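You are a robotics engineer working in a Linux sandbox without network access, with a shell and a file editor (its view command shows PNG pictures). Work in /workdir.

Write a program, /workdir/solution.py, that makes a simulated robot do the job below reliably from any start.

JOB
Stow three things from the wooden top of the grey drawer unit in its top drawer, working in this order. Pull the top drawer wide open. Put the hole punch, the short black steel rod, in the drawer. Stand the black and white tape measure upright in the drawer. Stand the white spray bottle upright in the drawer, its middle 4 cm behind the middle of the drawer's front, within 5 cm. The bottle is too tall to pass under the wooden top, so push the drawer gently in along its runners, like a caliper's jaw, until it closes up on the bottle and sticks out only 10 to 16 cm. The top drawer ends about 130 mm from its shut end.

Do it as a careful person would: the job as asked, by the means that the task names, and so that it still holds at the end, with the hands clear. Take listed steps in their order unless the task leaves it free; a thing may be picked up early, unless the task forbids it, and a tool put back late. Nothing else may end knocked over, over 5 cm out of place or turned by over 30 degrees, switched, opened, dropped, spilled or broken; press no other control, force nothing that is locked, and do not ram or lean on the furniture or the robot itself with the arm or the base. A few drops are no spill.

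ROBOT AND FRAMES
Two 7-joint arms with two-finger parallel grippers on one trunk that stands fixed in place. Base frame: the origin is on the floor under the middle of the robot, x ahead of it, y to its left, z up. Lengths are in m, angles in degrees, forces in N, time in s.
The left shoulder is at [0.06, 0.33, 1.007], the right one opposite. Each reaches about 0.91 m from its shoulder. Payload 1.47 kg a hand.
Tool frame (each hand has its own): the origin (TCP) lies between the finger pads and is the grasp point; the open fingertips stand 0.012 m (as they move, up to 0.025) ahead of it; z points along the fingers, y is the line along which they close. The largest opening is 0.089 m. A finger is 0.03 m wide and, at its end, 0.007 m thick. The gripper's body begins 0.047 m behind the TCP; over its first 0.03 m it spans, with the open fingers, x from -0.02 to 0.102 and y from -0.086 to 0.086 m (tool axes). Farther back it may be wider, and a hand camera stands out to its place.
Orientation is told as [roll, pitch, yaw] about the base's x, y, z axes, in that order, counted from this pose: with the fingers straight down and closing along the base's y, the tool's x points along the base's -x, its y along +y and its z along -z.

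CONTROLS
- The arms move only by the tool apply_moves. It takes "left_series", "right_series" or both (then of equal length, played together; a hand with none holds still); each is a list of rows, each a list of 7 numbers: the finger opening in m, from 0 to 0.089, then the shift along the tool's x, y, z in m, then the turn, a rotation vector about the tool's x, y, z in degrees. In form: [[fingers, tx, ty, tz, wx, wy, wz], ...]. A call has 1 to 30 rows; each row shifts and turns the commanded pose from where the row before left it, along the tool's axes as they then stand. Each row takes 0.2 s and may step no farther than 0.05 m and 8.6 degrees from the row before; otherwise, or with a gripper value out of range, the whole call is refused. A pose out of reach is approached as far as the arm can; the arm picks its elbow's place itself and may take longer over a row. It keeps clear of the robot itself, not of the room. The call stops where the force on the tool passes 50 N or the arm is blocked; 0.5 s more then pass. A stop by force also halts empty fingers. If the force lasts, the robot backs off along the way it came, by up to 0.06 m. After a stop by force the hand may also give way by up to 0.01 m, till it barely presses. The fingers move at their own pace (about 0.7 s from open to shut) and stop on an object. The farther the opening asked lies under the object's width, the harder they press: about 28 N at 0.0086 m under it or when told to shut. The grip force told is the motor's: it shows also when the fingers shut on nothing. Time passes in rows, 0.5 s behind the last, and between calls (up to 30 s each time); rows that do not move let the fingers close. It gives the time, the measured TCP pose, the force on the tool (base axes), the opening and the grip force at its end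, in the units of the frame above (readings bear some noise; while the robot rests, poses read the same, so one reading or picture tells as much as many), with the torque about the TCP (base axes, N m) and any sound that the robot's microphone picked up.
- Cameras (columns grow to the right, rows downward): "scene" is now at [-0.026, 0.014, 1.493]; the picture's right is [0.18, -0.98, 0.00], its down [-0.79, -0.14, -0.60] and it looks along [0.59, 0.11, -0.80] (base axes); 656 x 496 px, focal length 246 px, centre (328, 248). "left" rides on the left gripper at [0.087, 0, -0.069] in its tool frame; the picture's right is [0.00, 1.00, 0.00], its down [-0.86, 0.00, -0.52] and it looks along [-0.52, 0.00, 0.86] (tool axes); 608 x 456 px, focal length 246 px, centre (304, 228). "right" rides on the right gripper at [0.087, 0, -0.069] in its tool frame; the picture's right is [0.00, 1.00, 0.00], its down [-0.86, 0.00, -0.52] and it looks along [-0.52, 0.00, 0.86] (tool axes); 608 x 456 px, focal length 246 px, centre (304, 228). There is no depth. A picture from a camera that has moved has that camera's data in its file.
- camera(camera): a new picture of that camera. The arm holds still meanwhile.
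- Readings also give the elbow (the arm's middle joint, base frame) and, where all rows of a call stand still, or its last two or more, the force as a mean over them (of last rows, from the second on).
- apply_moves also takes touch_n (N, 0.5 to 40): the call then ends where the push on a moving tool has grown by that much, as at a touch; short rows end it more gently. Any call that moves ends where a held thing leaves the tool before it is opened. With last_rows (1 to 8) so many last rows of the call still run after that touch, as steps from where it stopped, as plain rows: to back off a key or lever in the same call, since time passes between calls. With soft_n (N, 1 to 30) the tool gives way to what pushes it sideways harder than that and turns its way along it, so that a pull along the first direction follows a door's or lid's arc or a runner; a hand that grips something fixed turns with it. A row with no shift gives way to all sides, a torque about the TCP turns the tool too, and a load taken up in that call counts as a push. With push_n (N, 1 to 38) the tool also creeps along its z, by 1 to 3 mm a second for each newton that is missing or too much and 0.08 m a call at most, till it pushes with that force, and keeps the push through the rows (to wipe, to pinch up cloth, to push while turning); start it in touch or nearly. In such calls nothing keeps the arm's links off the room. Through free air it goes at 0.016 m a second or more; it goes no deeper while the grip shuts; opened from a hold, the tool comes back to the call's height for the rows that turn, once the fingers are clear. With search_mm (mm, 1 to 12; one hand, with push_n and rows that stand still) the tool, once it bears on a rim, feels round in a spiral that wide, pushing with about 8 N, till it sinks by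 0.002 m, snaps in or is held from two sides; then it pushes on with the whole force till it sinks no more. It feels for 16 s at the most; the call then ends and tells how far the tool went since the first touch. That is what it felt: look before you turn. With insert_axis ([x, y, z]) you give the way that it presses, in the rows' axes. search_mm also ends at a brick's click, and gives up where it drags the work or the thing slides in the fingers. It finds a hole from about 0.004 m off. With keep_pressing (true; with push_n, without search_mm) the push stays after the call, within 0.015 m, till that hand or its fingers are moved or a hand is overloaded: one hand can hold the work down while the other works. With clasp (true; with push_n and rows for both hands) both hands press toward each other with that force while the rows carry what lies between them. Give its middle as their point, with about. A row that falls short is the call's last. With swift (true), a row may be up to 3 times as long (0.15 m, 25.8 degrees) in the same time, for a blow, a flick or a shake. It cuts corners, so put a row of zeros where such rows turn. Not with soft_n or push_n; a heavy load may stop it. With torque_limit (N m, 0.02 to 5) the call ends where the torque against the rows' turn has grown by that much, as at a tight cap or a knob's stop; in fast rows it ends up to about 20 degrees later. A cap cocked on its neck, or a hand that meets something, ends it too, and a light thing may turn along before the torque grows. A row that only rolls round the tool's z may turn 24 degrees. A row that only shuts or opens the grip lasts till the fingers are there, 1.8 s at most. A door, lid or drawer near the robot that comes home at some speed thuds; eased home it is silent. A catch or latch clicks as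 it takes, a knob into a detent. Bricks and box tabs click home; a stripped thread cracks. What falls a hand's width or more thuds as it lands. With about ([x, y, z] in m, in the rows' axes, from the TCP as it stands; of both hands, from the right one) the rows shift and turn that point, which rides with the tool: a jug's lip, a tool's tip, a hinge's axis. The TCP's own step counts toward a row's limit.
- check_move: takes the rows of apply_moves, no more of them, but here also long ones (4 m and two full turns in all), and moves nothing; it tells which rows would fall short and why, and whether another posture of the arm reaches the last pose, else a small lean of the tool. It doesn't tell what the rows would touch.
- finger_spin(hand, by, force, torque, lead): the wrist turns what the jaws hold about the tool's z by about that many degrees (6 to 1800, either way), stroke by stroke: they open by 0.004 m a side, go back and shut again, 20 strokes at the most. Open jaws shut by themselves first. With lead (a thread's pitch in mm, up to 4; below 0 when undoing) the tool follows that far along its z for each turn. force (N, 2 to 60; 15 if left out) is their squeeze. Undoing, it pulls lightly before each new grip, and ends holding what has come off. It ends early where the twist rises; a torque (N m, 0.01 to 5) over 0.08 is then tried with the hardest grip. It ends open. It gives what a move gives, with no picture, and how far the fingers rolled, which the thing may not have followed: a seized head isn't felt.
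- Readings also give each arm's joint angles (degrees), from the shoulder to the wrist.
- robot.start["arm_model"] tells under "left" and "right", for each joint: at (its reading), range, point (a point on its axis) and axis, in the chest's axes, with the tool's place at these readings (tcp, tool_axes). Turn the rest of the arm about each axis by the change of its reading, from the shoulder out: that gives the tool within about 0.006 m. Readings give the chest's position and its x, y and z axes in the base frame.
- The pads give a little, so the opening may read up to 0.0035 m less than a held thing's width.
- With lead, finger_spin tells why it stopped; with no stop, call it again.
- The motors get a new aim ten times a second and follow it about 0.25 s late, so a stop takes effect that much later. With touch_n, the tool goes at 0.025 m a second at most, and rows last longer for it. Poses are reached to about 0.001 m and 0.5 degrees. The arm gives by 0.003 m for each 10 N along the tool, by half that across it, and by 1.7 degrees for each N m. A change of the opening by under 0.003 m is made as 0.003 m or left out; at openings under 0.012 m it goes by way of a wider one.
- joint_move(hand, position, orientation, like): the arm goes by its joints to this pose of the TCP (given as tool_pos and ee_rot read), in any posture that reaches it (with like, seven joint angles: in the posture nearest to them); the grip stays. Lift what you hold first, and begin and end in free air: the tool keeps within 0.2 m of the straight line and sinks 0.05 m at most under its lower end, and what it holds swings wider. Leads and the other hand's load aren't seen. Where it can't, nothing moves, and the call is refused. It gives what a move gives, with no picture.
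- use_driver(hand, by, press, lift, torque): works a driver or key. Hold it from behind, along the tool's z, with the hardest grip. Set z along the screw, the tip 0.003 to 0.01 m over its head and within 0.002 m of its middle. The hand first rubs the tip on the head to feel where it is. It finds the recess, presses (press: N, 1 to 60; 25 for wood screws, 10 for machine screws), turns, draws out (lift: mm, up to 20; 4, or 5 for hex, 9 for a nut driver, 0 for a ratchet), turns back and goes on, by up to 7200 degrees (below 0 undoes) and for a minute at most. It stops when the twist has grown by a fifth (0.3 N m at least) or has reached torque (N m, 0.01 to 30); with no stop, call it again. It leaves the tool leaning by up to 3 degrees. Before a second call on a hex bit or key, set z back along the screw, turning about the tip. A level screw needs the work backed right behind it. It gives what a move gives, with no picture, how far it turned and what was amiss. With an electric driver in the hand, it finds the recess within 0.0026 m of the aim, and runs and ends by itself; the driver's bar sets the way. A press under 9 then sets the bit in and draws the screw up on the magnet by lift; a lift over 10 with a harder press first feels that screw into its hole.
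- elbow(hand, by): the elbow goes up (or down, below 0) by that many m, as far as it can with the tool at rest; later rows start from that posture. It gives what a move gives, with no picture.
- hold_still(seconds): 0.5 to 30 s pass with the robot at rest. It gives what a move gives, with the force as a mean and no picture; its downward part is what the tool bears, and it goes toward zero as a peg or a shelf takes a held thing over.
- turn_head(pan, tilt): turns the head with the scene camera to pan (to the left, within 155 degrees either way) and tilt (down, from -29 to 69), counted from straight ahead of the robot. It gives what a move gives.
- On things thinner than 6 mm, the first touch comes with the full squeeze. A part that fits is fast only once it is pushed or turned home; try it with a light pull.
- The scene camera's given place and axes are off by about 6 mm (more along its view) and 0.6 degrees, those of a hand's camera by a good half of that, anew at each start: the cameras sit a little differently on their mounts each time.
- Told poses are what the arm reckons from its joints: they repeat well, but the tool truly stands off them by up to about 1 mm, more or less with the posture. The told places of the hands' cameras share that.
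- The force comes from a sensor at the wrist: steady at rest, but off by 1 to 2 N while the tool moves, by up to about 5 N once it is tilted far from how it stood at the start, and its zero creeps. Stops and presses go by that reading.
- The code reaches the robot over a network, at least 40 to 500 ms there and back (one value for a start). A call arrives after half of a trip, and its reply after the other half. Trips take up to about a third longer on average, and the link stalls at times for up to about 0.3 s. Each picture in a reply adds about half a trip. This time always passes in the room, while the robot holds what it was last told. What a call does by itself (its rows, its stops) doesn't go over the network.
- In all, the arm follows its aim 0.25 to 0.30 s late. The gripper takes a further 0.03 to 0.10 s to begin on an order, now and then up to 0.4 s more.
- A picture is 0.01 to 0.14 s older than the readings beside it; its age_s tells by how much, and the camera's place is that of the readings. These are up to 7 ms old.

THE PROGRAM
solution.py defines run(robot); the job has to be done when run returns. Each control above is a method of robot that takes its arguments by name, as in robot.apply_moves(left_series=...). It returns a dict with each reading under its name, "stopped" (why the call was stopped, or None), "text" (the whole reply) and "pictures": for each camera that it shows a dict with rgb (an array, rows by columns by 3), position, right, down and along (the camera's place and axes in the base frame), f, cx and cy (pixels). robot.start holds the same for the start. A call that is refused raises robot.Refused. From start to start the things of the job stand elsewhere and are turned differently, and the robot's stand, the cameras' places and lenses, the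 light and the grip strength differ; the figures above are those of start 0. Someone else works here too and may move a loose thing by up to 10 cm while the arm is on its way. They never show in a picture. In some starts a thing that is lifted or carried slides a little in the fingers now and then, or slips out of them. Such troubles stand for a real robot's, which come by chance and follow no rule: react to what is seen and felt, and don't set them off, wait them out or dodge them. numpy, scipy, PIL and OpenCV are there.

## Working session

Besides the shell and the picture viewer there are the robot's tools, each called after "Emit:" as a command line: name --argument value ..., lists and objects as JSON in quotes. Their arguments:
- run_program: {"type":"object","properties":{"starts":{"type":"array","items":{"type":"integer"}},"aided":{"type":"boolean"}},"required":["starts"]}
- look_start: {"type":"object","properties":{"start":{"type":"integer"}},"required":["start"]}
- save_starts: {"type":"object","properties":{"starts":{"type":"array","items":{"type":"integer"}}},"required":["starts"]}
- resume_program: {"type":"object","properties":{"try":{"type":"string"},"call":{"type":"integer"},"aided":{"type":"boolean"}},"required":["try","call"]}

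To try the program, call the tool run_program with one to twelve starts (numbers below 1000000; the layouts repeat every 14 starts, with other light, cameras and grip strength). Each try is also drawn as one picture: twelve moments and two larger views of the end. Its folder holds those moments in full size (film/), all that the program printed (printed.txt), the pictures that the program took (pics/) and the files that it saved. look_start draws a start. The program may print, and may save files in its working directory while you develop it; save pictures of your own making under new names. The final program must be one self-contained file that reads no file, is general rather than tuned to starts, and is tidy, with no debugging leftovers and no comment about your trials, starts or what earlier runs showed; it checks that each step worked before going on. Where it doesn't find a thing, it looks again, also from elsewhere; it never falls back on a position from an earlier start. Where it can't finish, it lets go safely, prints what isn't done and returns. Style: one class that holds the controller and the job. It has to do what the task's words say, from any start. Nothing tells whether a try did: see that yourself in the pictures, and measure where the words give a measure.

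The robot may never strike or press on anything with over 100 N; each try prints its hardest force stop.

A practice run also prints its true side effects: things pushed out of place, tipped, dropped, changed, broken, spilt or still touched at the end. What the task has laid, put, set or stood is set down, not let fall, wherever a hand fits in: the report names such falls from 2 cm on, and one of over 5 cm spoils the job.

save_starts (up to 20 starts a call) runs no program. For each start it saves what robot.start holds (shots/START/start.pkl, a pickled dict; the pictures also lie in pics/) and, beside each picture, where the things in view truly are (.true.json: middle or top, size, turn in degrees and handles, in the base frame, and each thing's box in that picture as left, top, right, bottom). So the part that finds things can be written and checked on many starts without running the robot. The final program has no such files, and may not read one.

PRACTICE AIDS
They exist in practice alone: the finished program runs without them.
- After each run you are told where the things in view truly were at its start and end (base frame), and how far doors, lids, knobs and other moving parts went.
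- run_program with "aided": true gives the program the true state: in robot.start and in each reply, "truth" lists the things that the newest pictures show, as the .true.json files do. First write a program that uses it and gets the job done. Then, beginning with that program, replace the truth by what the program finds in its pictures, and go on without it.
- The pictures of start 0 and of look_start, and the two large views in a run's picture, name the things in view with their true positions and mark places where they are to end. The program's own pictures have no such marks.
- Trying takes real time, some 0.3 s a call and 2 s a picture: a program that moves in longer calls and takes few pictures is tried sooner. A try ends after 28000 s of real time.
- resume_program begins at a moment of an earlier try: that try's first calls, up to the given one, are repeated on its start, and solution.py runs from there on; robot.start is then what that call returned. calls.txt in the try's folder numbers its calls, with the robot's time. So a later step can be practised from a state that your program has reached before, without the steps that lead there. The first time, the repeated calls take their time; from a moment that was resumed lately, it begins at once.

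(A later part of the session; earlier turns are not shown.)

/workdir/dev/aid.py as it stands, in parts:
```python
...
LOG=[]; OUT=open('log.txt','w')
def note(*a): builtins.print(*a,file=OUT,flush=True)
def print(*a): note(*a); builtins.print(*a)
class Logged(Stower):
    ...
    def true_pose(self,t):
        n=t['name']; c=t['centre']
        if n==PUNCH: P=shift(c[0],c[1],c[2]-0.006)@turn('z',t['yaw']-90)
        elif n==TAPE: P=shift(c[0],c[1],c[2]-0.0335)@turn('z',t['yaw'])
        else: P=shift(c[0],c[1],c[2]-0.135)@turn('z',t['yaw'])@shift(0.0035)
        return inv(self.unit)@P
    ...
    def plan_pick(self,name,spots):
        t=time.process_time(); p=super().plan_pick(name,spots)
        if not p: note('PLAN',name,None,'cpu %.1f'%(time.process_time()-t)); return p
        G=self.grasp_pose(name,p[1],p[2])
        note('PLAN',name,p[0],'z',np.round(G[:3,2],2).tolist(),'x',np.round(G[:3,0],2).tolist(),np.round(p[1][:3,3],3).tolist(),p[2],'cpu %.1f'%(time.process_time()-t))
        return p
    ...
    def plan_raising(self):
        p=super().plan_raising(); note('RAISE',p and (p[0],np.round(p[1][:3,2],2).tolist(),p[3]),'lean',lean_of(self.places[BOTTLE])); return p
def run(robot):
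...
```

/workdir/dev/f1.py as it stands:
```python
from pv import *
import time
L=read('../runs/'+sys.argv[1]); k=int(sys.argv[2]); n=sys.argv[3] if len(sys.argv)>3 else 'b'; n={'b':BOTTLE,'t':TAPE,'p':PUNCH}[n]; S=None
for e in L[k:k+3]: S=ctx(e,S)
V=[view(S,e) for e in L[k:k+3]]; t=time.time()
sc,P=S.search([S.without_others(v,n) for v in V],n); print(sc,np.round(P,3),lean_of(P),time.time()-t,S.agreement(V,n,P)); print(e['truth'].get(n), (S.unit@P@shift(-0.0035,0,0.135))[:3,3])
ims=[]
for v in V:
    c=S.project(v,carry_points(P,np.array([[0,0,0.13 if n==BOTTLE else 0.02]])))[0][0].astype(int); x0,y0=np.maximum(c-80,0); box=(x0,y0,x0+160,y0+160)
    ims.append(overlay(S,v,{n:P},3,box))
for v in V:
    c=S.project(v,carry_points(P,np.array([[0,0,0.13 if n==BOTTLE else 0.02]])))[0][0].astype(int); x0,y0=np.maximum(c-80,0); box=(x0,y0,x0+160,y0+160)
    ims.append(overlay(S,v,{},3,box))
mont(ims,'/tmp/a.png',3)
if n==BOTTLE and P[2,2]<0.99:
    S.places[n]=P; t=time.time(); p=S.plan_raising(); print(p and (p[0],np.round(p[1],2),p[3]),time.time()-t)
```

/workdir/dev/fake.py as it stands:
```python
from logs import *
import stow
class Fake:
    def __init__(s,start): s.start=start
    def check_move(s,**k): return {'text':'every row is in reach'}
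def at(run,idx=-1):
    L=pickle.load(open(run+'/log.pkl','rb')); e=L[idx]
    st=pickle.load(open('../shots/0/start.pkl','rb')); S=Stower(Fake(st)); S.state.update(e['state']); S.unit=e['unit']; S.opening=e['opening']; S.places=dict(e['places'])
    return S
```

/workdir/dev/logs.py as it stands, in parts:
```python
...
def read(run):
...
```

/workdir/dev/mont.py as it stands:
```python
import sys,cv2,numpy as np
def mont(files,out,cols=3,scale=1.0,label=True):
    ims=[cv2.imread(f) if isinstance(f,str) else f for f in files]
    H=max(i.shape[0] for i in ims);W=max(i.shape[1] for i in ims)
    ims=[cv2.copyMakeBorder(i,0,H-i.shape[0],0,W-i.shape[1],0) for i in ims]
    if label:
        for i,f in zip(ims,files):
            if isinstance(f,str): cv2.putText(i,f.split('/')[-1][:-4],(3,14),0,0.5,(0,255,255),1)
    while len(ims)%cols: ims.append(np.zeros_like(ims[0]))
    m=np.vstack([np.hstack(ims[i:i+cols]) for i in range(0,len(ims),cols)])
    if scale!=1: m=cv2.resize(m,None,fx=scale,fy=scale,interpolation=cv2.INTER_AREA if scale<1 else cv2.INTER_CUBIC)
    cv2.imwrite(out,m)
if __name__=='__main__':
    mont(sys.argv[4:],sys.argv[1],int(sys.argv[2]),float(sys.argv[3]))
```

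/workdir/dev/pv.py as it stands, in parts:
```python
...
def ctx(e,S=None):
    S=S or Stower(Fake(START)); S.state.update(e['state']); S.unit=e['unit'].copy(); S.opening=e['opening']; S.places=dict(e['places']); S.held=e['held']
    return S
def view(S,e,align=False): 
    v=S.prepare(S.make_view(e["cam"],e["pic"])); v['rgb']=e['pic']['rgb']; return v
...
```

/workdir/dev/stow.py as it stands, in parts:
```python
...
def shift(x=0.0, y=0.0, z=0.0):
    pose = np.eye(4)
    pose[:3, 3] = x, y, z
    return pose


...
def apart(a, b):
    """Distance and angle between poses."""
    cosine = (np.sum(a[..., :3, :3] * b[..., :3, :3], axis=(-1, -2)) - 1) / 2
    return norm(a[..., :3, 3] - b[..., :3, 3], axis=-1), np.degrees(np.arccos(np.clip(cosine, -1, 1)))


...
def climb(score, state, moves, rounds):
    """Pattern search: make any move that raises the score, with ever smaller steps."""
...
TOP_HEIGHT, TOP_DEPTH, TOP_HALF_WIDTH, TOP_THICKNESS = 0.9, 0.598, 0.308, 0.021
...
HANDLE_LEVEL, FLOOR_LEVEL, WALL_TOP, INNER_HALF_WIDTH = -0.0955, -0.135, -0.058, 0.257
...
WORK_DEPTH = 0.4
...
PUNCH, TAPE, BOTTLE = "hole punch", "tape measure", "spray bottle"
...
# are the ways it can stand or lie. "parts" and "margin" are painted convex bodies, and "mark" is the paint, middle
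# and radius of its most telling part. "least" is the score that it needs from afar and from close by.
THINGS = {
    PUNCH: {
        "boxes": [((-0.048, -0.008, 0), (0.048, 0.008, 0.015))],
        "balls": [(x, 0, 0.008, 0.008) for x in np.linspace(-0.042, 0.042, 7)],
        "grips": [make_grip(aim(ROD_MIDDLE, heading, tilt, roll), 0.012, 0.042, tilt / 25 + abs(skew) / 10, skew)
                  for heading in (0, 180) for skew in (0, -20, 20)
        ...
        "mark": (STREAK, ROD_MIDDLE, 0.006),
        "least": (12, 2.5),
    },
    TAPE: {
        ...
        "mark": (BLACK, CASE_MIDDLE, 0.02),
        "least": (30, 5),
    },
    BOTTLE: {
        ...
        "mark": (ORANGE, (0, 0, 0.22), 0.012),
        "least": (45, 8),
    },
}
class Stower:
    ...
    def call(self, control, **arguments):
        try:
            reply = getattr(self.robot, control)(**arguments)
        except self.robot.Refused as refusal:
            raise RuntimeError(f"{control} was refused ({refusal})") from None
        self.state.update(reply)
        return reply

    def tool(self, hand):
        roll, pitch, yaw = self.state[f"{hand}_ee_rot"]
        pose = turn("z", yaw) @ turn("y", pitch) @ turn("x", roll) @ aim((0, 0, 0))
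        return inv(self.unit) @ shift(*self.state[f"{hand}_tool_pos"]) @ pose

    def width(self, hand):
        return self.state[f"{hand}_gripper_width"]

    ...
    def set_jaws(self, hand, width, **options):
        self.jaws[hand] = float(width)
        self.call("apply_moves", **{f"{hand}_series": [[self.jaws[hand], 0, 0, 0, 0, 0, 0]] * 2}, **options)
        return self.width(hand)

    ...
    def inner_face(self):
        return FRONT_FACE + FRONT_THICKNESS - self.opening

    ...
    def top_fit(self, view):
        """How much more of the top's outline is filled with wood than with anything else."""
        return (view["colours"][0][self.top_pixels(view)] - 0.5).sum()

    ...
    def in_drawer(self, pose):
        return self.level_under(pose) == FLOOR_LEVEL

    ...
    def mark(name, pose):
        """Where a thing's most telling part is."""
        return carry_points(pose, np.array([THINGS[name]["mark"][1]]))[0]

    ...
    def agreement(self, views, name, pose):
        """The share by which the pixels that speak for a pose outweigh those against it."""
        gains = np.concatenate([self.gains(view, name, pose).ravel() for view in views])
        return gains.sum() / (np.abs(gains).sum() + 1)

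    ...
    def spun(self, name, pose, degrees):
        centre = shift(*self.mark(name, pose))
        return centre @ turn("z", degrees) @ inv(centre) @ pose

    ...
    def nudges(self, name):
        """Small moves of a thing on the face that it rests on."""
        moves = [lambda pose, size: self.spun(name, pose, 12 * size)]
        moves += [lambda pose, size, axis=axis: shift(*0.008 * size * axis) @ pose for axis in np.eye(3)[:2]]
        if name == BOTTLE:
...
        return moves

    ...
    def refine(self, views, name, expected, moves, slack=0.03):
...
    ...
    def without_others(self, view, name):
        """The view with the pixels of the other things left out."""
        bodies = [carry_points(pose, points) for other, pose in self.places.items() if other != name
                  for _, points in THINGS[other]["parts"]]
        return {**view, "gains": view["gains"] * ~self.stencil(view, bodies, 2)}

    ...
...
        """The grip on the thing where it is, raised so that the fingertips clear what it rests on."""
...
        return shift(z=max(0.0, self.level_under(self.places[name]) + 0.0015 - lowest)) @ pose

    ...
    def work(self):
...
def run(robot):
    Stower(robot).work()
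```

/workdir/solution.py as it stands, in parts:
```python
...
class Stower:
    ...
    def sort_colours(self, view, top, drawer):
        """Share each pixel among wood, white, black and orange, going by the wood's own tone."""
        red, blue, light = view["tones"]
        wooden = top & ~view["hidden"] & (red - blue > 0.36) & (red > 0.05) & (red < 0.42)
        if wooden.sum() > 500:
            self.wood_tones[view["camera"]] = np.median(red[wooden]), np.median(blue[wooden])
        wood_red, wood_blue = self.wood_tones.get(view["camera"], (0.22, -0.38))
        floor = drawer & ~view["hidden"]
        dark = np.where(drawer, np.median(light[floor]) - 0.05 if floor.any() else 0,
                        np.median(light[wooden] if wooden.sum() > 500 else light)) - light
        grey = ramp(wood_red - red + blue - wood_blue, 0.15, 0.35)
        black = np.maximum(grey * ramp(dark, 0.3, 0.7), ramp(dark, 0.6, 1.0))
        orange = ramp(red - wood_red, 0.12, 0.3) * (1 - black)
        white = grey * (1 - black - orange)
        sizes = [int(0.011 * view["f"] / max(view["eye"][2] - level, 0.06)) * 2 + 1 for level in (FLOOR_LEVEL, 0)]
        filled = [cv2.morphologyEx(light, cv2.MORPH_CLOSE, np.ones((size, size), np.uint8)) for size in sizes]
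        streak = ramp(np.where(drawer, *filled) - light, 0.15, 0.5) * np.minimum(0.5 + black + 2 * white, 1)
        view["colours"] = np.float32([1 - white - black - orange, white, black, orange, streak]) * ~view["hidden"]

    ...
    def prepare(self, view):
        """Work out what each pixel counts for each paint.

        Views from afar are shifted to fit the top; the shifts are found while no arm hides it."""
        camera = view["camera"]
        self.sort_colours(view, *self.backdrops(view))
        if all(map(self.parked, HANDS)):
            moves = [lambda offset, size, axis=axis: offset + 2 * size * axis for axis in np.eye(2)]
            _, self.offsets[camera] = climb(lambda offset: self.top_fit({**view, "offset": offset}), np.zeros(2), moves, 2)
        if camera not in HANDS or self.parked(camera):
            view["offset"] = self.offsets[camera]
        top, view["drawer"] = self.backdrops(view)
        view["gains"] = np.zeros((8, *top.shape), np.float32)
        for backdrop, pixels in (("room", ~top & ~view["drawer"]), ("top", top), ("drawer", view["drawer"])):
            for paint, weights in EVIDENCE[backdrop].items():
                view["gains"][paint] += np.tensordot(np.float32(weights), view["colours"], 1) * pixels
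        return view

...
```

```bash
            for _, pose in sorted(hints, key=first)[-count:]:
                found += sorted((shift(x, y) @ self.spun(name, pose, yaw) for yaw in YAWS[::2]
                                 for x, y in 0.013 * lattice((-1, 0, 1), (-1, 0, 1))), key=score)[-2:]
        return sorted(found, key=score)[-6:]

    def spun(self, name, pose, degrees):
        centre = shift(*self.mark(name, pose))
        return centre @ turn("z", degrees) @ inv(centre) @ pose

    def leant(self, pose, degrees):
        """A fallen bottle's pose with more lean and its head over the same spot; one that stands stays so."""
        lean = lean_of(pose)
        if abs(lean) < 5:
            return pose
        leaning = pose @ inv(tipped(lean)) @ tipped(np.copysign(np.clip(abs(lean) + degrees, 12, 90), lean))
        return shift(*(self.mark(BOTTLE, pose) - self.mark(BOTTLE, leaning))[:2]) @ leaning

    def nudges(self, name):
        """Small moves of a thing on the face that it rests on."""
        moves = [lambda pose, size: self.spun(name, pose, 12 * size)]
        moves += [lambda pose, size, axis=axis: shift(*0.008 * size * axis) @ pose for axis in np.eye(3)[:2]]
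        if name == BOTTLE:
            moves.append(lambda pose, size: self.leant(pose, 6 * size))
        return moves

    def search(self, views, name):
        """The score and the pose that the views bear out best anywhere on the top or in the drawer."""
        score, moves = functools.partial(self.support, views, name), self.nudges(name)
        rough = sorted((climb(score, pose, moves, 1) for pose in self.guesses(views, name)), key=first)
        seeds = [pose for _, pose in rough[-2:]]
        seeds += [self.spun(name, pose, yaw) for pose in seeds[-1:] for yaw in (-25, 25, 180)]
        return max((climb(score, pose, moves, 3) for pose in seeds), key=first, default=(0, None))

    def refine(self, views, name, expected, moves, slack=0.03):
        """The score and the pose that the views bear out best near the expected one."""
        def score(pose):
            distance, angle = norm(self.mark(name, pose) - self.mark(name, expected)), apart(pose, expected)[1]
            support = self.support(views, name, pose)
            return support * np.exp(-(distance / slack) ** 2 - (angle / 30) ** 2) if support > 0 else support

        starts = [move(expected, size) for move in moves for size in (-1.5, -0.75, 0, 0.75, 1.5)]
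        return max((climb(score, pose, moves, 3) for pose in sorted(starts, key=score)[-2:]), key=first)

    def without_others(self, view, name):
        """The view with the pixels of the other things left out."""
        bodies = [carry_points(pose, points) for other, pose in self.places.items() if other != name
                  for _, points in THINGS[other]["parts"]]
        return {**view, "gains": view["gains"] * ~self.stencil(view, bodies, 2)}

    def locate(self, views, name):
        """Note where the views show a thing. A small one that was set down stays there unless seen elsewhere."""
        views = [self.without_others(view, name) for view in views]
        least, known = THINGS[name]["least"][0], self.places.pop(name, None)
        fits = [self.search(views, name)]
        if known is not None:
            score, pose = self.refine(views, name, known, self.nudges(name))
            distance, angle = apart(pose, known)
            if name in self.set_down and name != BOTTLE and score < least:
                score, pose = least, known
            elif name in self.set_down and distance < 0.012 and angle < 15:
                pose = known
            fits.append((1.25 * score, pose))
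        score, pose = max(fits, key=first)
        if score > least:
            self.places[name] = pose

    def survey(self):
        """Look for the things from afar and, for those that don't show, from over the drawer and the top."""
        def still_wanted():
            for name in wanted:
                self.locate(views, name)
            return [name for name in wanted if name not in self.places]

        self.park()
        views = [self.look(camera) for camera in CAMERAS]
        shut_in = [name for name in (PUNCH, TAPE) if self.stowed(name) and self.places[name][0, 3] > -0.03]
        wanted = [name for name in reversed(THINGS) if name not in shut_in]
        wanted = still_wanted()
        for (hand, side), (x, tilt) in itertools.product(HANDS.items(), ((-0.2, 0), (-0.03, 15))):
            if wanted:
                self.park(but=hand)
                if self.travel(hand, aim((x, 0.1 * side, 0.32), -20 * side, tilt)):
                    views.append(self.look(hand))
                    wanted = still_wanted()
        self.park()

    def close_views(self, hand, name):
        """What the hand's camera shows of a thing; the bottle is too big for that camera alone."""
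        cameras = [hand] + [camera for camera in CAMERAS if camera != hand and name == BOTTLE]
        return [self.without_others(self.look(camera), name) for camera in cameras]

    def inspect(self, hand, name):
        """Correct a thing's place from close by, or raise if it has gone from there."""
        views, known = self.close_views(hand, name), self.places[name]
        score, pose = self.refine(views, name, known, self.nudges(name))
        faint = name == BOTTLE and self.in_drawer(known)
        if (score < THINGS[name]["least"][1] or self.agreement(views, name, pose) < (0.15 if faint else 0.4)
                or norm(self.mark(name, pose) - self.mark(name, known)) > 0.017):
            raise RuntimeError(f"the {name} is not where it was seen before")
        self.places[name] = pose

    def hanging(self, hand):
        """The pose in which the bottle is seen to hang in the jaws."""
        tool = self.tool(hand)
        moves = [lambda pose, size, axis=axis: shift(*0.012 * size * axis) @ pose for axis in tool[:3, (0, 2)].T]
        moves.append(lambda pose, size: tool @ turn("y", 4 * size) @ inv(tool) @ pose)
        return self.refine(self.close_views(hand, BOTTLE), BOTTLE, tool @ self.held[1], moves, 0.08)[1]

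E
cat > part3.py <<'E'
    # ---- Planning ----

    @staticmethod
    def lines(begin, end, shares):
        """Points along some lines from begin to end, each by way of two more points."""
        one, two = (2 * begin + end) / 3, (begin + 2 * end) / 3
        vias = [(one + (0, y, z), two + (0, y, z)) for y in (0, -0.06, 0.06, -0.12, 0.12) for z in (0, 0.06, 0.14)]
        corners = [np.array([x, point[1] + y, max(point[2], 0.03) + z]) for point in (begin, end)
                   for x in (-0.08, -0.2) for y in (0, -0.12, 0.12) for z in (0, 0.1)]
        corners += [point + (0, 0, z) for point in (begin, end) for z in (0.06, 0.14)]
        vias += [(via, (via + end) / 2) if norm(via - begin) < norm(via - end) else ((begin + via) / 2, via)
                 for via in corners]
        weights = np.maximum(1 - np.abs(3 * shares[:, None] - np.arange(4)), 0)
        return weights @ np.array([(begin, *pair, end) for pair in vias])

    def path_costs(self, hand, paths, width, ignore, load):
        """Costs of paths for their length, strain and tight spots. A load is to stay low and over the furniture."""
        ground, other, twist, strain = self.clearance(hand, paths, width, ignore, load)
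        gap, strain = np.minimum(ground + 0.01, other), np.minimum(strain, 6)
        cost = (4 * norm(np.diff(paths[..., :3, 3], axis=-2), axis=-1).sum(axis=-1)
                + strain.mean(axis=-1) + strain.max(axis=-1) / 2
                + 150 * np.maximum(0.05 - (other if load else gap), 0).mean(axis=-1)
                + 4 * (np.abs(np.diff(twist, axis=-1)) > 180).sum(axis=-1))
        if load:
            x, y = np.moveaxis((paths @ load[1])[..., :2, 3], -1, 0)
            outside = np.abs(y) - np.where(x > 0, TOP_HALF_WIDTH, INNER_HALF_WIDTH) + 0.05
            cost += 30 * (ground + np.maximum(outside + 0.05, 0)).mean(axis=-1)
            cost[outside.max(axis=-1) > np.maximum(outside[..., 0], 0) + 0.015] = np.inf
        cost[gap.min(axis=-1) < np.minimum(gap[..., [0, -1]].min(axis=-1) - 0.002, 0.012)] = np.inf
        return cost

    def routes(self, hand, start, goal, width, ignore=(), load=None):
        """The best clear path between two poses for each way round and each timing of the turn, the best first."""
        relative = Rotation.from_matrix(goal[:3, :3] @ start[:3, :3].T)
        spin = 2 * np.arctan2(*relative.as_quat(canonical=True)[2:])
        lean = (Rotation.from_rotvec([0, 0, -spin]) * relative).as_rotvec()
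        shares, found = np.linspace(0, 1, 37), []
        lines = self.lines(start[:3, 3], goal[:3, 3], shares)
        timings = [timing[:, None] for timing in (shares, ramp(shares, 0, 2 / 3), ramp(shares, 1 / 3, 1))]
        for whole, timing in itertools.product((spin, spin - np.copysign(2 * np.pi, spin)), timings):
            turning = Rotation.from_rotvec(timing * [0, 0, whole]) * Rotation.from_rotvec(timing * lean)
            paths = np.tile(np.eye(4), (*lines.shape[:2], 1, 1))
            paths[..., :3, :3], paths[..., :3, 3] = turning.as_matrix() @ start[:3, :3], lines
            costs = self.path_costs(hand, paths, width, ignore, load) + abs(whole) / 3
            found.append((costs.min(), list(paths[costs.argmin(), 4::4])))
        return [path for cost, path in sorted(found, key=first) if np.isfinite(cost)]

    def grasp_pose(self, name, grip):
        """The grip on the thing where it is, raised so that the fingertips clear what it rests on."""
        pose = self.places[name] @ grip["pose"]
        lowest = pose[2, 3] + self.fingertip(grip["width"]) * pose[2, 2] - 0.015 * abs(pose[2, 0])
        return shift(z=max(0.0, self.level_under(self.places[name]) + 0.0015 - lowest)) @ pose

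    def load(self, name, grip):
        """A thing and its pose in the tool's frame, once the jaws have shut on it with this grip."""
        return name, inv(self.grasp_pose(name, grip)) @ self.places[name] @ turn("z", grip["skew"])

    def distrust(self, hand, name, pose):
        """Cost of a grasp for being like those that have missed the thing."""
        return sum(2 * max(1 - apart(pose, missed)[1] / 40, 0) for missed in self.misses[hand, name])

    def spots_in_drawer(self, name):
        """Poses at which a thing may be set down, and their costs. The middle lane is the bottle's.

        Those that cost something are way stations, from which the thing is taken anew with another grip."""
        if name == BOTTLE:
            spots = [(shift(self.inner_face() + BOTTLE_SETBACK) @ turn("z", yaw), 0) for yaw in (90, -90)]
            spots += [(shift(x) @ turn("z", yaw), 6) for x in (-0.1, -0.15) for yaw in YAWS]
        else:
            spots = [(shift(x, y) @ turn("z", yaw), 0)
                     for x in (-0.09, -0.14, -0.19) for y in (-0.13, 0.13) for yaw in YAWS]
            spots += [(shift(-0.14) @ turn("z", yaw) @ rest, 8)
                      for yaw in YAWS[::2] for rest in THINGS[name]["rests"][1:]]
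        return [(shift(z=FLOOR_LEVEL) @ pose, cost) for pose, cost in spots]

    def spots_aside(self, name, wanted):
        """Poses at which a thing leaves the way to the wanted one free, and their costs."""
        if self.in_drawer(self.places[name]):
            spots = self.spots_in_drawer(name)
        else:
            spots = [(shift(x, y) @ turn("z", yaw), 0)
                     for x in (0.07, 0.14) for y in np.linspace(-0.22, 0.22, 7) for yaw in YAWS[::2]]
        side = self.mark(wanted, self.places[wanted])[1]
        return [(pose, cost + 40 * max(0.26 - abs(pose[1, 3] - side), 0)) for pose, cost in spots]

    def placings(self, hand, start, load, width, spots):
        """Ways to set a held thing down, the best first, each as a cost and four tool poses.

        The poses lead from past the top's edge down into the drawer, low along it and to rest."""
        name, in_hand = load
        drop = self.level_under(start @ in_hand) - self.level_under(spots[0][0])
        ways = [(spot, spot, cost) for spot, cost in spots]
        if name == BOTTLE and drop:
            ways = [(shift(x - spot[0, 3]) @ spot, spot, extra) for spot, cost in spots if not cost
                    for x, extra in ((-0.07, 0), (-0.14, 2))] + [way for way in ways if way[2]]
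        entry, rest, cost = map(np.array, zip(*ways))
        entry, rest = entry @ inv(in_hand), rest @ inv(in_hand)
        stages = [shift(z=LIFT + drop) @ entry, shift(z=LIFT) @ entry, shift(z=LIFT) @ rest, rest]
        gap, (distance, angle) = min(OPEN, width + 0.018), apart(start, rest)
        cost = (cost + 5 * distance + angle / 150 + self.pose_cost(hand, stages, gap, (name,), load).max(axis=0)
                + self.pose_cost(hand, rest @ shift(z=-0.06), gap, (name,)) / 3)
        return [(cost[k], [stage[k] for stage in stages]) for k in np.argsort(cost)[:6] if np.isfinite(cost[k])]

    def carry_way(self, hand, start, load, width, spots, lead=()):
        """A path for a held thing that the arm can follow after lead, and the poses that end it; or None."""
        for _, stages in self.placings(hand, start, load, width, spots):
            for path in self.routes(hand, start, stages[0], width, (load[0], "back"), load)[:2]:
                if self.reachable(hand, [*lead, *path, *stages[1:], stages[-1] @ shift(z=-0.06)]):
                    return path, stages
        return None

    def plan_pick(self, name, spots):
        """A hand, a grip and the path to a pose short of it, such that the thing can go to one of the spots."""
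        options, ignore = [], (name, "back") if self.places[name][0, 3] > WORK_DEPTH - 0.07 else (name,)
        for hand, grip in itertools.product(HANDS, THINGS[name]["grips"]):
            pose, load = self.grasp_pose(name, grip), self.load(name, grip)
            if abs(pose[2, 1]) > 0.2 or pose[2, 2] > 0.05:
                continue
            stages = [pose @ shift(z=-0.1), pose @ shift(z=-0.04), pose, shift(z=LIFT) @ pose]
            cost = (grip["cost"] + self.distrust(hand, name, pose)
                    + self.pose_cost(hand, stages, grip["gap"], ignore).max())
            if np.isfinite(cost):
                for placing, _ in self.placings(hand, pose, load, grip["width"], spots)[:1]:
                    options.append((cost + placing, hand, grip, stages, load))
        for _, hand, grip, (hover, _, pose, lifted), load in sorted(options, key=first)[:16]:
            for path in self.routes(hand, self.tool(hand), hover, grip["gap"])[:3]:
                lead = path + [pose, lifted]
                if self.reachable(hand, lead):
                    if self.carry_way(hand, lifted, load, grip["width"], spots, lead):
                        return hand, grip, path
                    break
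        return None

    def way_up(self, yaw, back):
        """Poses of the fallen bottle as it rises round its base's edge and, late, turns and leaves the floor."""
        lean = lean_of(self.places[BOTTLE])
        foot = self.places[BOTTLE] @ inv(tipped(lean))
        return np.array([shift(x=-back * share ** 2, z=LIFT * share ** 4) @ foot @ turn("z", yaw * share ** 2)
                         @ tipped(lean * (1 - share)) for share in np.linspace(0, 1, 10)])

    def plan_raising(self):
        """A hand, a grip on the fallen bottle's neck, the path to a pose short of it, and its turn and shift."""
        options, side = [], np.copysign(90, -lean_of(self.places[BOTTLE]))
        endings = list(itertools.product(range(-120, 121, 30), (0, 0.05)))
        for hand, tilt, roll, (yaw, back) in itertools.product(HANDS, (90, 75, 60), (0, 180), endings):
            grip = make_grip(aim((0.002, 0, 0.185), side, tilt, roll) @ shift(z=-0.008), 0.033, 0.048, (90 - tilt) / 30)
            way, load = self.way_up(yaw, back) @ grip["pose"], (BOTTLE, inv(grip["pose"]))
            stages = [way[0] @ shift(z=-0.1), *way, way[-1] @ shift(z=-0.06)]
            cost = (grip["cost"] + abs(yaw) / 45 + 10 * back + self.distrust(hand, BOTTLE, way[0])
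                    + self.pose_cost(hand, stages, grip["gap"], (BOTTLE, PUNCH, "back")).max()
                    + self.pose_cost(hand, [way[-1], shift(z=-LIFT) @ way[-1]], grip["gap"], (BOTTLE,), load).max())
            if np.isfinite(cost):
                options.append((cost, hand, grip, stages, (yaw, back)))
        for _, hand, grip, stages, ending in sorted(options, key=first)[:20]:
            for path in self.routes(hand, self.tool(hand), stages[0], grip["gap"])[:2]:
                if self.reachable(hand, path + stages[1:]):
                    return hand, grip, path, ending
        return None

    # ---- The drawer ----

    def widest(self):
        """The opening at which the drawer's front is just short of the robot's stand."""
        return min(0.44, self.unit[0, 3] + FRONT_FACE - STAND_EDGE - 0.012)

    def note_opening(self, opening):
        for name, pose in self.places.items():
            if self.in_drawer(pose):
                self.places[name] = shift(x=self.opening - opening) @ pose
        self.opening = opening

    def pull_handle(self, hand):
        """Feel for the drawer's front, pinch the cup pull from above and below and draw it out by a hand's width."""
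        def at(x):
            return aim((FRONT_FACE - self.opening + x, 0, HANDLE_LEVEL), 0, 90, -90 * HANDS[hand])

        gap = self.jaws[hand] = 0.07
        if not self.travel(hand, at(-0.1)):
            raise RuntimeError("the handle is out of reach")
        self.move(hand, [at(-0.06)])
        if not self.feel(hand, at(0.005 + self.opening)):
            raise RuntimeError("the drawer's front is not where it was seen")
        error = self.tool(hand)[0, 3] + self.fingertip(gap) - at(0)[0, 3]
        if self.unit_touched:
            self.note_opening(self.opening - error)
        elif abs(error) < 0.02:
            self.unit = self.unit @ shift(x=error)
        else:
            raise RuntimeError("the fingers met something short of the drawer's front")
        self.move(hand, [at(-self.fingertip(0.035) - 0.002)])
        if not 0.025 < self.set_jaws(hand, 0, soft_n=2) < 0.045:
            raise RuntimeError("the jaws missed the handle")
        self.unit, self.unit_touched = self.unit @ shift(z=self.tool(hand)[2, 3] - HANDLE_LEVEL), True
        for distance, stride in ((0.03, 0.004), (0.09 - self.opening, 0.012)):
            start = self.tool(hand)
            self.glide(hand, [shift(x=-distance) @ start], stride)
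            self.note_opening(self.opening + start[0, 3] - self.tool(hand)[0, 3])
            if self.width(hand) < 0.025:
                raise RuntimeError("the handle slipped from the jaws")
        self.ajar = self.opening > 0.09
        self.set_jaws(hand, gap)
        self.move(hand, [shift(x=-0.035, z=0.004) @ self.tool(hand)])

    def take_front(self, end):
        """Pinch the upper edge of the drawer's front at a spot from which it can be slid to end; returns the hand."""
        def at(y, roll, lift=0.0):
            return aim((self.inner_face() - FRONT_THICKNESS / 2, y, FRONT_TOP - 0.008 + lift), 90, 0, roll)

        gap, begin, options = 0.066, self.opening, []
        for hand, y, roll in itertools.product(HANDS, (-0.18, -0.14, -0.08, 0.08, 0.14, 0.18), (0, 180)):
            stages, cost = [at(y, roll, 0.08)], 2 * self.parked(hand)
            for opening in (end, begin):
                self.note_opening(opening)
                stages.insert(1, at(y, roll))
                cost += self.pose_cost(hand, [at(y, roll, 0.08), at(y, roll)], gap, ("front",)).max()
            if np.isfinite(cost):
                options.append((cost, hand, stages))
        for _, hand, stages in sorted(options, key=first)[:8]:
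            self.park(but=hand)
            for path in self.routes(hand, self.tool(hand), stages[0], gap)[:3]:
                if self.reachable(hand, path + stages[1:]):
                    self.jaws[hand] = gap
                    self.move(hand, path)
                    self.move(hand, [shift(z=0.045) @ stages[1]])
                    if self.feel(hand, stages[1], 4):
                        raise RuntimeError("the fingers landed on the drawer's front")
                    self.set_jaws(hand, 0.026)
                    self.follow_front(hand)
                    return hand
        raise RuntimeError("the drawer's front is out of reach")

    def follow_front(self, hand):
        """Take the drawer's opening from the hand that holds its front."""
        if abs(self.width(hand) - 0.03) > 0.003:
            raise RuntimeError("the jaws don't hold the drawer's front")
        self.note_opening(FRONT_FACE + FRONT_THICKNESS / 2 - self.tool(hand)[0, 3])

    def slide_drawer(self, end, stride, newtons):
        """Slide the drawer to this opening; the last stretch is slow and ends at a touch."""
        hand = self.take_front(end)
        near = end + np.clip(self.opening - end, -0.03, 0.03)
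        self.glide(hand, [shift(x=self.opening - near) @ self.tool(hand)], stride)
        self.follow_front(hand)
        self.glide(hand, [shift(x=self.opening - end) @ self.tool(hand)], 0.003, touch_n=newtons)
        self.follow_front(hand)
        self.set_jaws(hand, 0.055)
        self.move(hand, [shift(z=0.08) @ self.tool(hand)])

    def open_drawer(self):
        if not self.ajar:
            self.pull_handle("left" if self.unit[1, 3] > 0.03 else "right")
        if self.ajar:
            self.slide_drawer(self.widest(), 0.012, 12)

    def closed_up(self):
        """The opening at which the top's edge meets the bottle's shoulder."""
        return self.opening + carry_points(self.places[BOTTLE], rings((0.115, 0.045, 0.024)))[:, 0].max()

    def close_drawer(self):
        self.slide_drawer(self.closed_up(), 0.006, 9)

    # ---- Handling the things ----

    def take_hold(self, hand, name, grip, path):
        """Follow path, come in along the fingers, looking on the way, and shut the jaws on a thing."""
        self.misses[hand, name].append(self.grasp_pose(name, grip))
        self.jaws[hand] = grip["gap"]
        self.move(hand, path)
        for back in (0.1, 0.05):
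            self.inspect(hand, name)
            pose = self.grasp_pose(name, grip)
            self.move(hand, [pose @ shift(z=-back), pose @ shift(z=-0.05)])
        if name == PUNCH:
            self.feel(hand, shift(z=-0.008) @ pose)
            if abs(self.tool(hand)[2, 3] - pose[2, 3]) > 0.007:
                raise RuntimeError("the fingers met something beside the punch")
            self.move(hand, [shift(z=0.0015) @ self.tool(hand)])
        elif self.feel(hand, pose):
            raise RuntimeError(f"the fingers met the {name}")
        self.inspect(hand, name)
        self.tare = self.weight(hand)
        self.set_down.discard(name)
        if abs(self.set_jaws(hand, 0) - grip["width"]) > 0.008:
            raise RuntimeError(f"the jaws missed the {name}")
        self.held = self.load(name, grip)
        self.misses[hand, name].pop()

    def dragging(self, hand):
        """Tells whether the bottle's weight is off the hand that holds it."""
        return self.held[0] == BOTTLE and self.weight(hand) - self.tare < 4

    def lower(self, hand, level):
        """Bring the held thing straight down till it meets the face at this level.

        A bottle that has sunk in the jaws and trails is first lifted, so that it hangs straight."""
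        if self.dragging(hand):
            self.move(hand, [shift(z=0.02) @ self.tool(hand)], stride=0.008)
        name, in_hand = self.held
        cover = np.array(THINGS[name]["balls"])
        height = (carry_points(self.tool(hand) @ in_hand, cover[:, :3])[:, 2] - cover[:, 3]).min() - level
        rest = shift(z=-height) @ self.tool(hand)
        if height > 0.06 and not self.dragging(hand):
            self.move(hand, [shift(z=0.055) @ rest], stride=0.02)
        met = self.feel(hand, shift(z=-0.015) @ rest, 2.5)
        early = self.tool(hand)[2, 3] - rest[2, 3]
        if self.width(hand) < 0.005:
            raise RuntimeError(f"the {name} slipped from the jaws")
        if not met or early > 0.05:
            raise RuntimeError(f"the {name} did not come to stand where it should")
        self.held = name, inv(self.tool(hand)) @ shift(z=-early) @ self.tool(hand) @ in_hand

    def release(self, hand):
        """Open the jaws a little and back away from whatever is between them."""
        if self.held:
            name, in_hand = self.held
            pose = self.tool(hand) @ in_hand
            rest = max(THINGS[name]["rests"], key=lambda rest: rest[2, :3] @ pose[2, :3])
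            self.places[name], self.held = shift(z=self.level_under(pose) + rest[2, 3] - pose[2, 3]) @ pose, None
        self.set_jaws(hand, min(OPEN, self.width(hand) + 0.018))
        back = self.tool(hand) @ shift(z=-0.06)
        self.glide(hand, [back, shift(z=0.04) @ back], 0.015)

    def transfer(self, name, spots):
        """Take a thing to one of the spots; False if no hand gets at it."""
        plan = self.plan_pick(name, spots)
        if not plan:
            return False
        (hand, grip, path), level = plan, self.level_under(spots[0][0])
        self.take_hold(hand, name, grip, path)
        del self.places[name]
        self.move(hand, [shift(z=LIFT) @ self.tool(hand)], stride=0.008)
        if name == BOTTLE and (self.tool(hand) @ self.held[1] - self.hanging(hand))[2, 3] > 0.015:
            raise RuntimeError(f"the {name} slid in the jaws")
        way = self.carry_way(hand, self.tool(hand), self.held, self.width(hand), spots)
        if not way:
            raise RuntimeError(f"there is no clear way for the {name}")
        path, (_, low, over, _) = way
        self.move(hand, path, stride=0.025, swing=6)
        self.lower(hand, level)
        if apart(low, over)[0] > 0.01:
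            raised = shift(z=0.02) @ self.tool(hand)
            self.move(hand, [raised, shift(*(over - low)[:3, 3]) @ raised], stride=0.015)
            self.lower(hand, level)
        self.release(hand)
        self.set_down.add(name)
        return True

    def raise_bottle(self):
        """Take the fallen bottle by its neck and stand it up near where its base is; False if no hand gets at it."""
        plan = self.plan_raising()
        if not plan:
            return False
        (hand, grip, path, ending), level = plan, self.level_under(self.places[BOTTLE])
        self.take_hold(hand, BOTTLE, grip, path)
        way = self.way_up(*ending) @ grip["pose"]
        del self.places[BOTTLE]
        self.move(hand, list(shift(*(self.tool(hand) - way[0])[:3, 3]) @ way[1:]), stride=0.01, swing=3)
        pose = self.hanging(hand)
        self.held = BOTTLE, inv(self.tool(hand)) @ pose
        swing = np.degrees(np.cross(pose[:3, 2], (0, 0, 1)) @ self.tool(hand)[:3, 1])
        self.move(hand, [self.tool(hand) @ turn("y", swing)], swing=2)
        self.lower(hand, level)
        self.release(hand)
        return True

    def make_way(self, name, plan):
        """Move aside a thing without which there would be a plan for the named one; False if there is none."""
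        for other in [other for other in self.places if other != name]:
            pose = self.places.pop(other)
            in_the_way = plan() is not None
            self.places[other] = pose
            if in_the_way and self.transfer(other, self.spots_aside(other, name)):
                return True
        return False

    def stow(self, name):
        """Bring a thing to its place in the drawer, or a step nearer to that."""
        if name not in self.places:
            raise RuntimeError(f"the {name} is nowhere to be seen")
        spots = self.spots_in_drawer(name)
        if name == BOTTLE and not self.upright(name):
            moved = self.raise_bottle() or self.make_way(name, self.plan_raising)
        elif self.in_place(name):
            moved = self.transfer(name, spots)
            self.set_down.add(name)
        else:
            moved = self.transfer(name, spots) or self.make_way(name, lambda: self.plan_pick(name, spots))
        if not moved and not self.stowed(name):
            raise RuntimeError(f"no hand gets at the {name}")

    # ---- The job ----

    def upright(self, name):
        return self.places[name][2, 2] > 0.985

    def in_place(self, name):
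        """Tells whether a thing is where the job wants it. While there are tries left, the bottle has less leeway."""
        if name not in self.places or not self.in_drawer(self.places[name]):
            return False
        if name != BOTTLE:
            return name == PUNCH or self.upright(name)
        off = norm(self.places[name][:2, 3] - (self.inner_face() + BOTTLE_SETBACK, 0))
        leeway = 0.035 if self.tries[f"stow the {name}"] < TRIES else 0.047
        return self.upright(name) and off < leeway and self.closed_up() < 0.11 + leeway

    def stowed(self, name):
        return name in self.set_down and self.in_place(name)

    def steps_left(self):
        """What is still to do, in order, as words and action."""
        steps = {f"stow the {name}": functools.partial(self.stow, name) for name in THINGS if not self.stowed(name)}
        narrow = not self.ajar or self.opening < self.widest() - 0.03
        if narrow and any(self.tries[words] < TRIES for words in steps):
            steps = {"pull the drawer wide open": self.open_drawer, **steps}
        if not self.stowed(BOTTLE) or self.opening > self.closed_up() + 0.008:
            steps["push the drawer up to the bottle"] = self.close_drawer
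        return steps

    def next_step(self):
        """The first step that has tries left and what it needs, or None."""
        for words, action in self.steps_left().items():
            if self.tries[words] < TRIES and (action != self.close_drawer or self.stowed(BOTTLE)):
                self.tries[words] += 1
                return action
            if action == self.open_drawer:
                break
        return None

    def let_go(self):
        """Set down what is held, and free the hands."""
        for hand in HANDS:
            if not self.parked(hand):
                if self.held and self.width(hand) > 0.005:
                    self.attempt(lambda: self.lower(hand, self.level_under(self.tool(hand) @ self.held[1])))
                self.attempt(lambda: self.release(hand))

    @staticmethod
    def attempt(action, times=1):
        """Tells whether an action went through in so many attempts."""
        for _ in range(times):
            try:
                action()
                return True
            except RuntimeError as trouble:
                print(f"Trouble: {trouble}.")
        return False

    def work(self):
        if self.attempt(self.find_unit, 2):
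            while self.attempt(self.survey, 3) and (step := self.next_step()):
                if not self.attempt(step):
                    self.let_go()
        left = self.steps_left()
        print(f"Not done: {'; '.join(left)}." if left else "The job is done.")


def run(robot):
    Stower(robot).work()
E
cat part1.py part2.py part3.py > stow.py; rm part?.py; awk 'length>120{print FILENAME": "FNR": "length": "$0}' stow.py; python3 -m pyflakes stow.py 2>&1 | head; wc -l stow.py
```

```text
stow.py: 529: 123:         wooden, floor = top & ~view["hidden"] & (red - blue > 0.36) & (red > 0.05) & (red < 0.42), drawer & ~view["hidden"]
stow.py: 552: 123:             self.offsets[camera] = climb(lambda offset: self.top_fit({**view, "offset": offset}), np.zeros(2), moves, 2)[1]
stow.py: 669: 122:         near, far, side = (self.inner_face() - cell, 0.07, INNER_HALF_WIDTH) if level else (0, WORK_DEPTH, TOP_HALF_WIDTH)
python3.13: No module named pyflakes
1252 stow.py
```

```bash
cd /workdir/dev; export OMP_NUM_THREADS=1 OPENBLAS_NUM_THREADS=1; python3 - <<'E'
s=open('stow.py').read()
s=s.replace('''        wooden, floor = top & ~view["hidden"] & (red - blue > 0.36) & (red > 0.05) & (red < 0.42), drawer & ~view["hidden"]
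''','''        wooden = top & ~view["hidden"] & (red - blue > 0.36) & (red > 0.05) & (red < 0.42)
        floor = drawer & ~view["hidden"]
''')
s=s.replace('''            self.offsets[camera] = climb(lambda offset: self.top_fit({**view, "offset": offset}), np.zeros(2), moves, 2)[1]
''','''            _, self.offsets[camera] = climb(lambda offset: self.top_fit({**view, "offset": offset}),
                                            np.zeros(2), moves, 2)
''')
s=s.replace('''        near, far, side = (self.inner_face() - cell, 0.07, INNER_HALF_WIDTH) if level else (0, WORK_DEPTH, TOP_HALF_WIDTH)
        grid = np.stack(np.meshgrid(np.arange(near, far, cell), np.arange(-side, side, cell), [level]), -1)[:, :, 0]
''','''        xs, side = ((self.inner_face() - cell, 0.07), INNER_HALF_WIDTH) if level else ((0, WORK_DEPTH), TOP_HALF_WIDTH)
        grid = np.stack(np.meshgrid(np.arange(*xs, cell), np.arange(-side, side, cell), [level]), -1)[:, :, 0]
''')
open('stow.py','w').write(s)
a=open('aid.py').read()
a=a.replace("G=self.grasp_pose(name,p[1],p[2])","G=self.grasp_pose(name,p[1])").replace("np.round(p[1][:3,3],3).tolist(),p[2],'cpu","np.round(p[1]['pose'][:3,3],3).tolist(),p[1]['width'],'skew',p[1]['skew'],'cpu").replace("np.round(p[1][:3,2],2).tolist(),p[3])","np.round(p[1]['pose'][:3,2],2).tolist(),p[3])")
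open('aid.py','w').write(a)
E
awk 'length>120{print FILENAME": "FNR": "length": "$0}' stow.py
cat > i1.py <<'E'
from pv import *
from multiprocessing import Pool
def job(run):
    L=read(run); S=None; out=[]; rng=np.random.default_rng(1); k=0; seen=0
    while k<len(L):
        e=L[k]; S=ctx(e,S)
        if e['tag']=='SURVEY': view(S,e)
        if e['tag']=='INSPECT' and k+2<len(L) and L[k+2]['cam']=='scene' and L[k+2]['tag']=='INSPECT' and BOTTLE in S.places:
            tr={}
            for x in L[k:k+3]: tr.update(x['truth'])
            if BOTTLE in tr and tr[BOTTLE]['tilt']<5 and seen<9:
                T=inv(S.unit)@true_pose(tr[BOTTLE]); V=[S.without_others(view(S,x),BOTTLE) for x in L[k:k+3]]; r=[]; seen+=S.in_drawer(T)
                for mag,ang in ((0.004,4),(0.008,6),(0.03,0),(0.05,15),(0.08,30)):
                    a=rng.uniform(0,6.3); Q=shift(mag*np.cos(a),mag*np.sin(a))@S.spun(BOTTLE,T,ang*rng.choice([-1,1]))
                    b,P=S.refine(V,BOTTLE,Q,S.nudges(BOTTLE))
                    r.append([1000*norm(S.mark(BOTTLE,P)-S.mark(BOTTLE,T)),apart(P,T)[1],b,S.agreement(V,BOTTLE,P),1000*norm(S.mark(BOTTLE,P)-S.mark(BOTTLE,Q))])
                out.append((run[8:],k,S.in_drawer(T),r))
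            k+=2
        k+=1
    return out
if __name__=='__main__':
    cv2.setNumThreads(1); R=sum(Pool(2).map(job,sorted(glob.glob('../runs/017_*')+glob.glob('../runs/014_start[67]'))),[])
    for d in (False,True):
        A=np.array([r[3] for r in R if r[2]==d]); G=A[:,:2].reshape(-1,5); B=A[:,2:].reshape(-1,5)
        print('drawer' if d else 'top',len(A),'good: score',np.sort(G[:,2])[:5].round(1),'ag',np.sort(G[:,3])[:5].round(2),'err',np.median(G[:,:2],0).round(1),G[:,:2].max(0).round(1),'moved',G[:,4].max().round(1))
        ok=(B[:,2]>8)&(B[:,3]>(0.15 if d else 0.4))&(B[:,4]<17); print('  accepted displaced',ok.sum(),'of',len(B)); print(B[ok].round(2))
E
python3 i1.py
```

```text
top 45 good: score [139.7 160.5 176.8 184.4 187.4] ag [0.67 0.68 0.69 0.69 0.69] err [3.  2.5] [8.2 9. ] moved 13.0
  accepted displaced 14 of 135
[[2.1620e+01 1.5000e+00 1.2853e+02 6.4000e-01 1.2210e+01]
 [1.8890e+01 1.5000e+00 1.1250e+02 6.4000e-01 1.4560e+01]
 [1.8810e+01 3.0000e+00 8.6320e+01 5.0000e-01 1.2000e+01]
 [1.3990e+01 3.0000e+00 1.5982e+02 5.5000e-01 1.6160e+01]
 [1.6790e+01 1.5000e+00 1.8823e+02 5.5000e-01 1.4000e+01]
 [1.5900e+01 4.5000e+00 3.6158e+02 7.4000e-01 1.5000e+01]
 [2.2030e+01 6.0000e+00 4.3656e+02 8.6000e-01 1.0440e+01]
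 [2.6970e+01 4.5000e+00 2.7578e+02 7.2000e-01 4.4700e+00]
 [4.3890e+01 1.5000e+01 1.5790e+02 4.8000e-01 7.0000e+00]
 [7.6420e+01 3.0000e+01 1.6955e+02 4.3000e-01 1.0000e+01]
 [2.8620e+01 1.5000e+00 1.8970e+02 7.4000e-01 8.0000e+00]
 [1.6010e+01 1.5000e+00 1.5069e+02 7.2000e-01 1.4140e+01]
 [2.2570e+01 0.0000e+00 1.4620e+02 7.4000e-01 1.0770e+01]
 [1.5140e+01 0.0000e+00 3.1157e+02 7.7000e-01 1.5230e+01]]
drawer 47 good: score [25.6 26.2 26.8 27.  27.2] ag [0.39 0.4  0.42 0.43 0.47] err [2.8 1.5] [8.9 9. ] moved 13.0
  accepted displaced 0 of 141
[]
```

```bash
cd /workdir/dev; export OMP_NUM_THREADS=1 OPENBLAS_NUM_THREADS=1; sed -i 's/b,P=S.refine(V,BOTTLE,Q,S.nudges(BOTTLE))/b,P=S.refine(V,BOTTLE,Q,S.nudges(BOTTLE)); b,P=S.refine(V,BOTTLE,P,S.nudges(BOTTLE))/; s/^from multiprocessing import Pool/from multiprocessing import Pool\nnp.set_printoptions(suppress=True)/' i1.py; python3 i1.py
```

```text
top 45 good: score [161.7 165.6 183.  188.1 192.5] ag [0.69 0.7  0.7  0.7  0.7 ] err [3.3 1.5] [9.9 9. ] moved 14.9
  accepted displaced 7 of 135
[[ 19.01   4.5  160.64   0.7   16.4 ]
 [ 15.93   7.5  551.02   0.89  16.03]
 [ 25.16   6.   290.59   0.73   6.32]
 [ 37.75  13.5  175.72   0.52  13.15]
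 [ 74.94  30.   207.2    0.49  16.4 ]
 [ 27.06   1.5  209.77   0.79  14.14]
 [ 16.55   0.   176.42   0.76  16.12]]
drawer 47 good: score [31.4 31.6 32.2 32.3 32.5] ag [0.39 0.4  0.42 0.43 0.47] err [2.7 1.5] [8.9 9. ] moved 13.6
  accepted displaced 0 of 141
[]
```

```bash
cd /workdir/dev; python3 - <<'E'
s=open('stow.py').read()
s=s.replace('''        "least": (12, 2.5),
''','''        "least score": (12, 2.5),
        "least agreement": (0.4, 0.4),
''').replace('''        "least": (30, 5),
''','''        "least score": (30, 5),
        "least agreement": (0.4, 0.4),
''').replace('''        "least": (45, 8),
''','''        "least score": (45, 8),
        "least agreement": (0.55, 0.2),
''')
s=s.replace('''# and radius of its most telling part. "least" is the score that it needs from afar and from close by.
''','''# and radius of its most telling part. To count as seen it needs the "least score" (from afar, from close by) and,
# from close by, the "least agreement" (on the top, in the drawer).
''')
s=s.replace('THINGS[name]["least"][0]','THINGS[name]["least score"][0]')
s=s.replace('''        faint = name == BOTTLE and self.in_drawer(known)
        if (score < THINGS[name]["least"][1] or self.agreement(views, name, pose) < (0.15 if faint else 0.4)
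''','''        if (score < THINGS[name]["least score"][1]
                or self.agreement(views, name, pose) < THINGS[name]["least agreement"][int(self.in_drawer(known))]
''')
open('stow.py','w').write(s)
E
cat > drop.py <<'E'

class Dropper(Logged):
    """practice only: opens the jaws once per thing part way along the carry, to exercise the recovery"""
    def __init__(self,robot):
        super().__init__(robot)
        self.rng=np.random.default_rng(int(robot.start['pictures']['scene']['rgb'].sum())%100000)
        self.todo={TAPE:self.rng.uniform(0.45,1.3),BOTTLE:self.rng.uniform(0.55,1.3)}
    def glide(self,hand,path,stride=0.035,swing=8.0,**o):
        n=self.held and self.held[0]; f=self.todo.get(n)
        if f and ((stride==0.025 and f<1) or (stride==0.02 and f>=1)):
            rows=self.rows(hand,path,stride,swing); k=int(len(rows)*(f if f<1 else (f-1)*2)); w=self.width(hand)
            rows=rows[:k+3]; k=max(0,len(rows)-4)
            for r in rows[k:]: r[0]=min(0.089,w+0.012)
            for b in range(0,len(rows),30): self.call('apply_moves',**{hand+'_series':rows[b:b+30]})
            del self.todo[n]; note('Trouble DROP',n,round(f,2),np.round(self.tool(hand)[:3,3],3).tolist())
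            self.call('hold_still',seconds=1); self.set_jaws(hand,0)
            return 'dropped on purpose'
        return super().glide(hand,path,stride,swing,**o)
def run(robot):
    try: Dropper(robot).work()
    except Exception: print(traceback.format_exc()[-900:])
    finally: pickle.dump(LOG,open('log.pkl','wb'))
E
cp stow.py stow_v6.py; cat stow.py aid.py > ../solution.py; python3 -c "import ast;ast.parse(open('../solution.py').read())"; python3 f1.py 014_start11 60 | tail -8
```

```text
200.70473751882673 [[ 0.995 -0.027 -0.101 -0.067]
 [ 0.105  0.257  0.961  0.028]
 [ 0.    -0.966  0.259 -0.108]
 [ 0.     0.     0.     1.   ]] -75.0 1.74629545211792 0.787303605317308
{'name': 'spray bottle', 'centre': [0.405, 0.104, 0.822], 'size': [0.111, 0.058, 0.27], 'yaw': 4.0, 'tilt': 75, 'foot_top_z': [0.757, 0.886]} [0.40580135 0.10323023 0.82208649]Traceback (most recent call last):
  File "/workdir/dev/f1.py", line 16, in <module>
    S.places[n]=P; t=time.time(); p=S.plan_raising(); print(p and (p[0],np.round(p[1],2),p[3]),time.time()-t)
                                                                        ~~~~~~~~^^^^^^^^
    return _wrapfunc(a, 'round', decimals=decimals, out=out)
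    return _wrapit(obj, method, *args, **kwds)
    result = getattr(arr, method)(*args, **kwds)
TypeError: unsupported operand type(s) for *: 'dict' and 'float'
```

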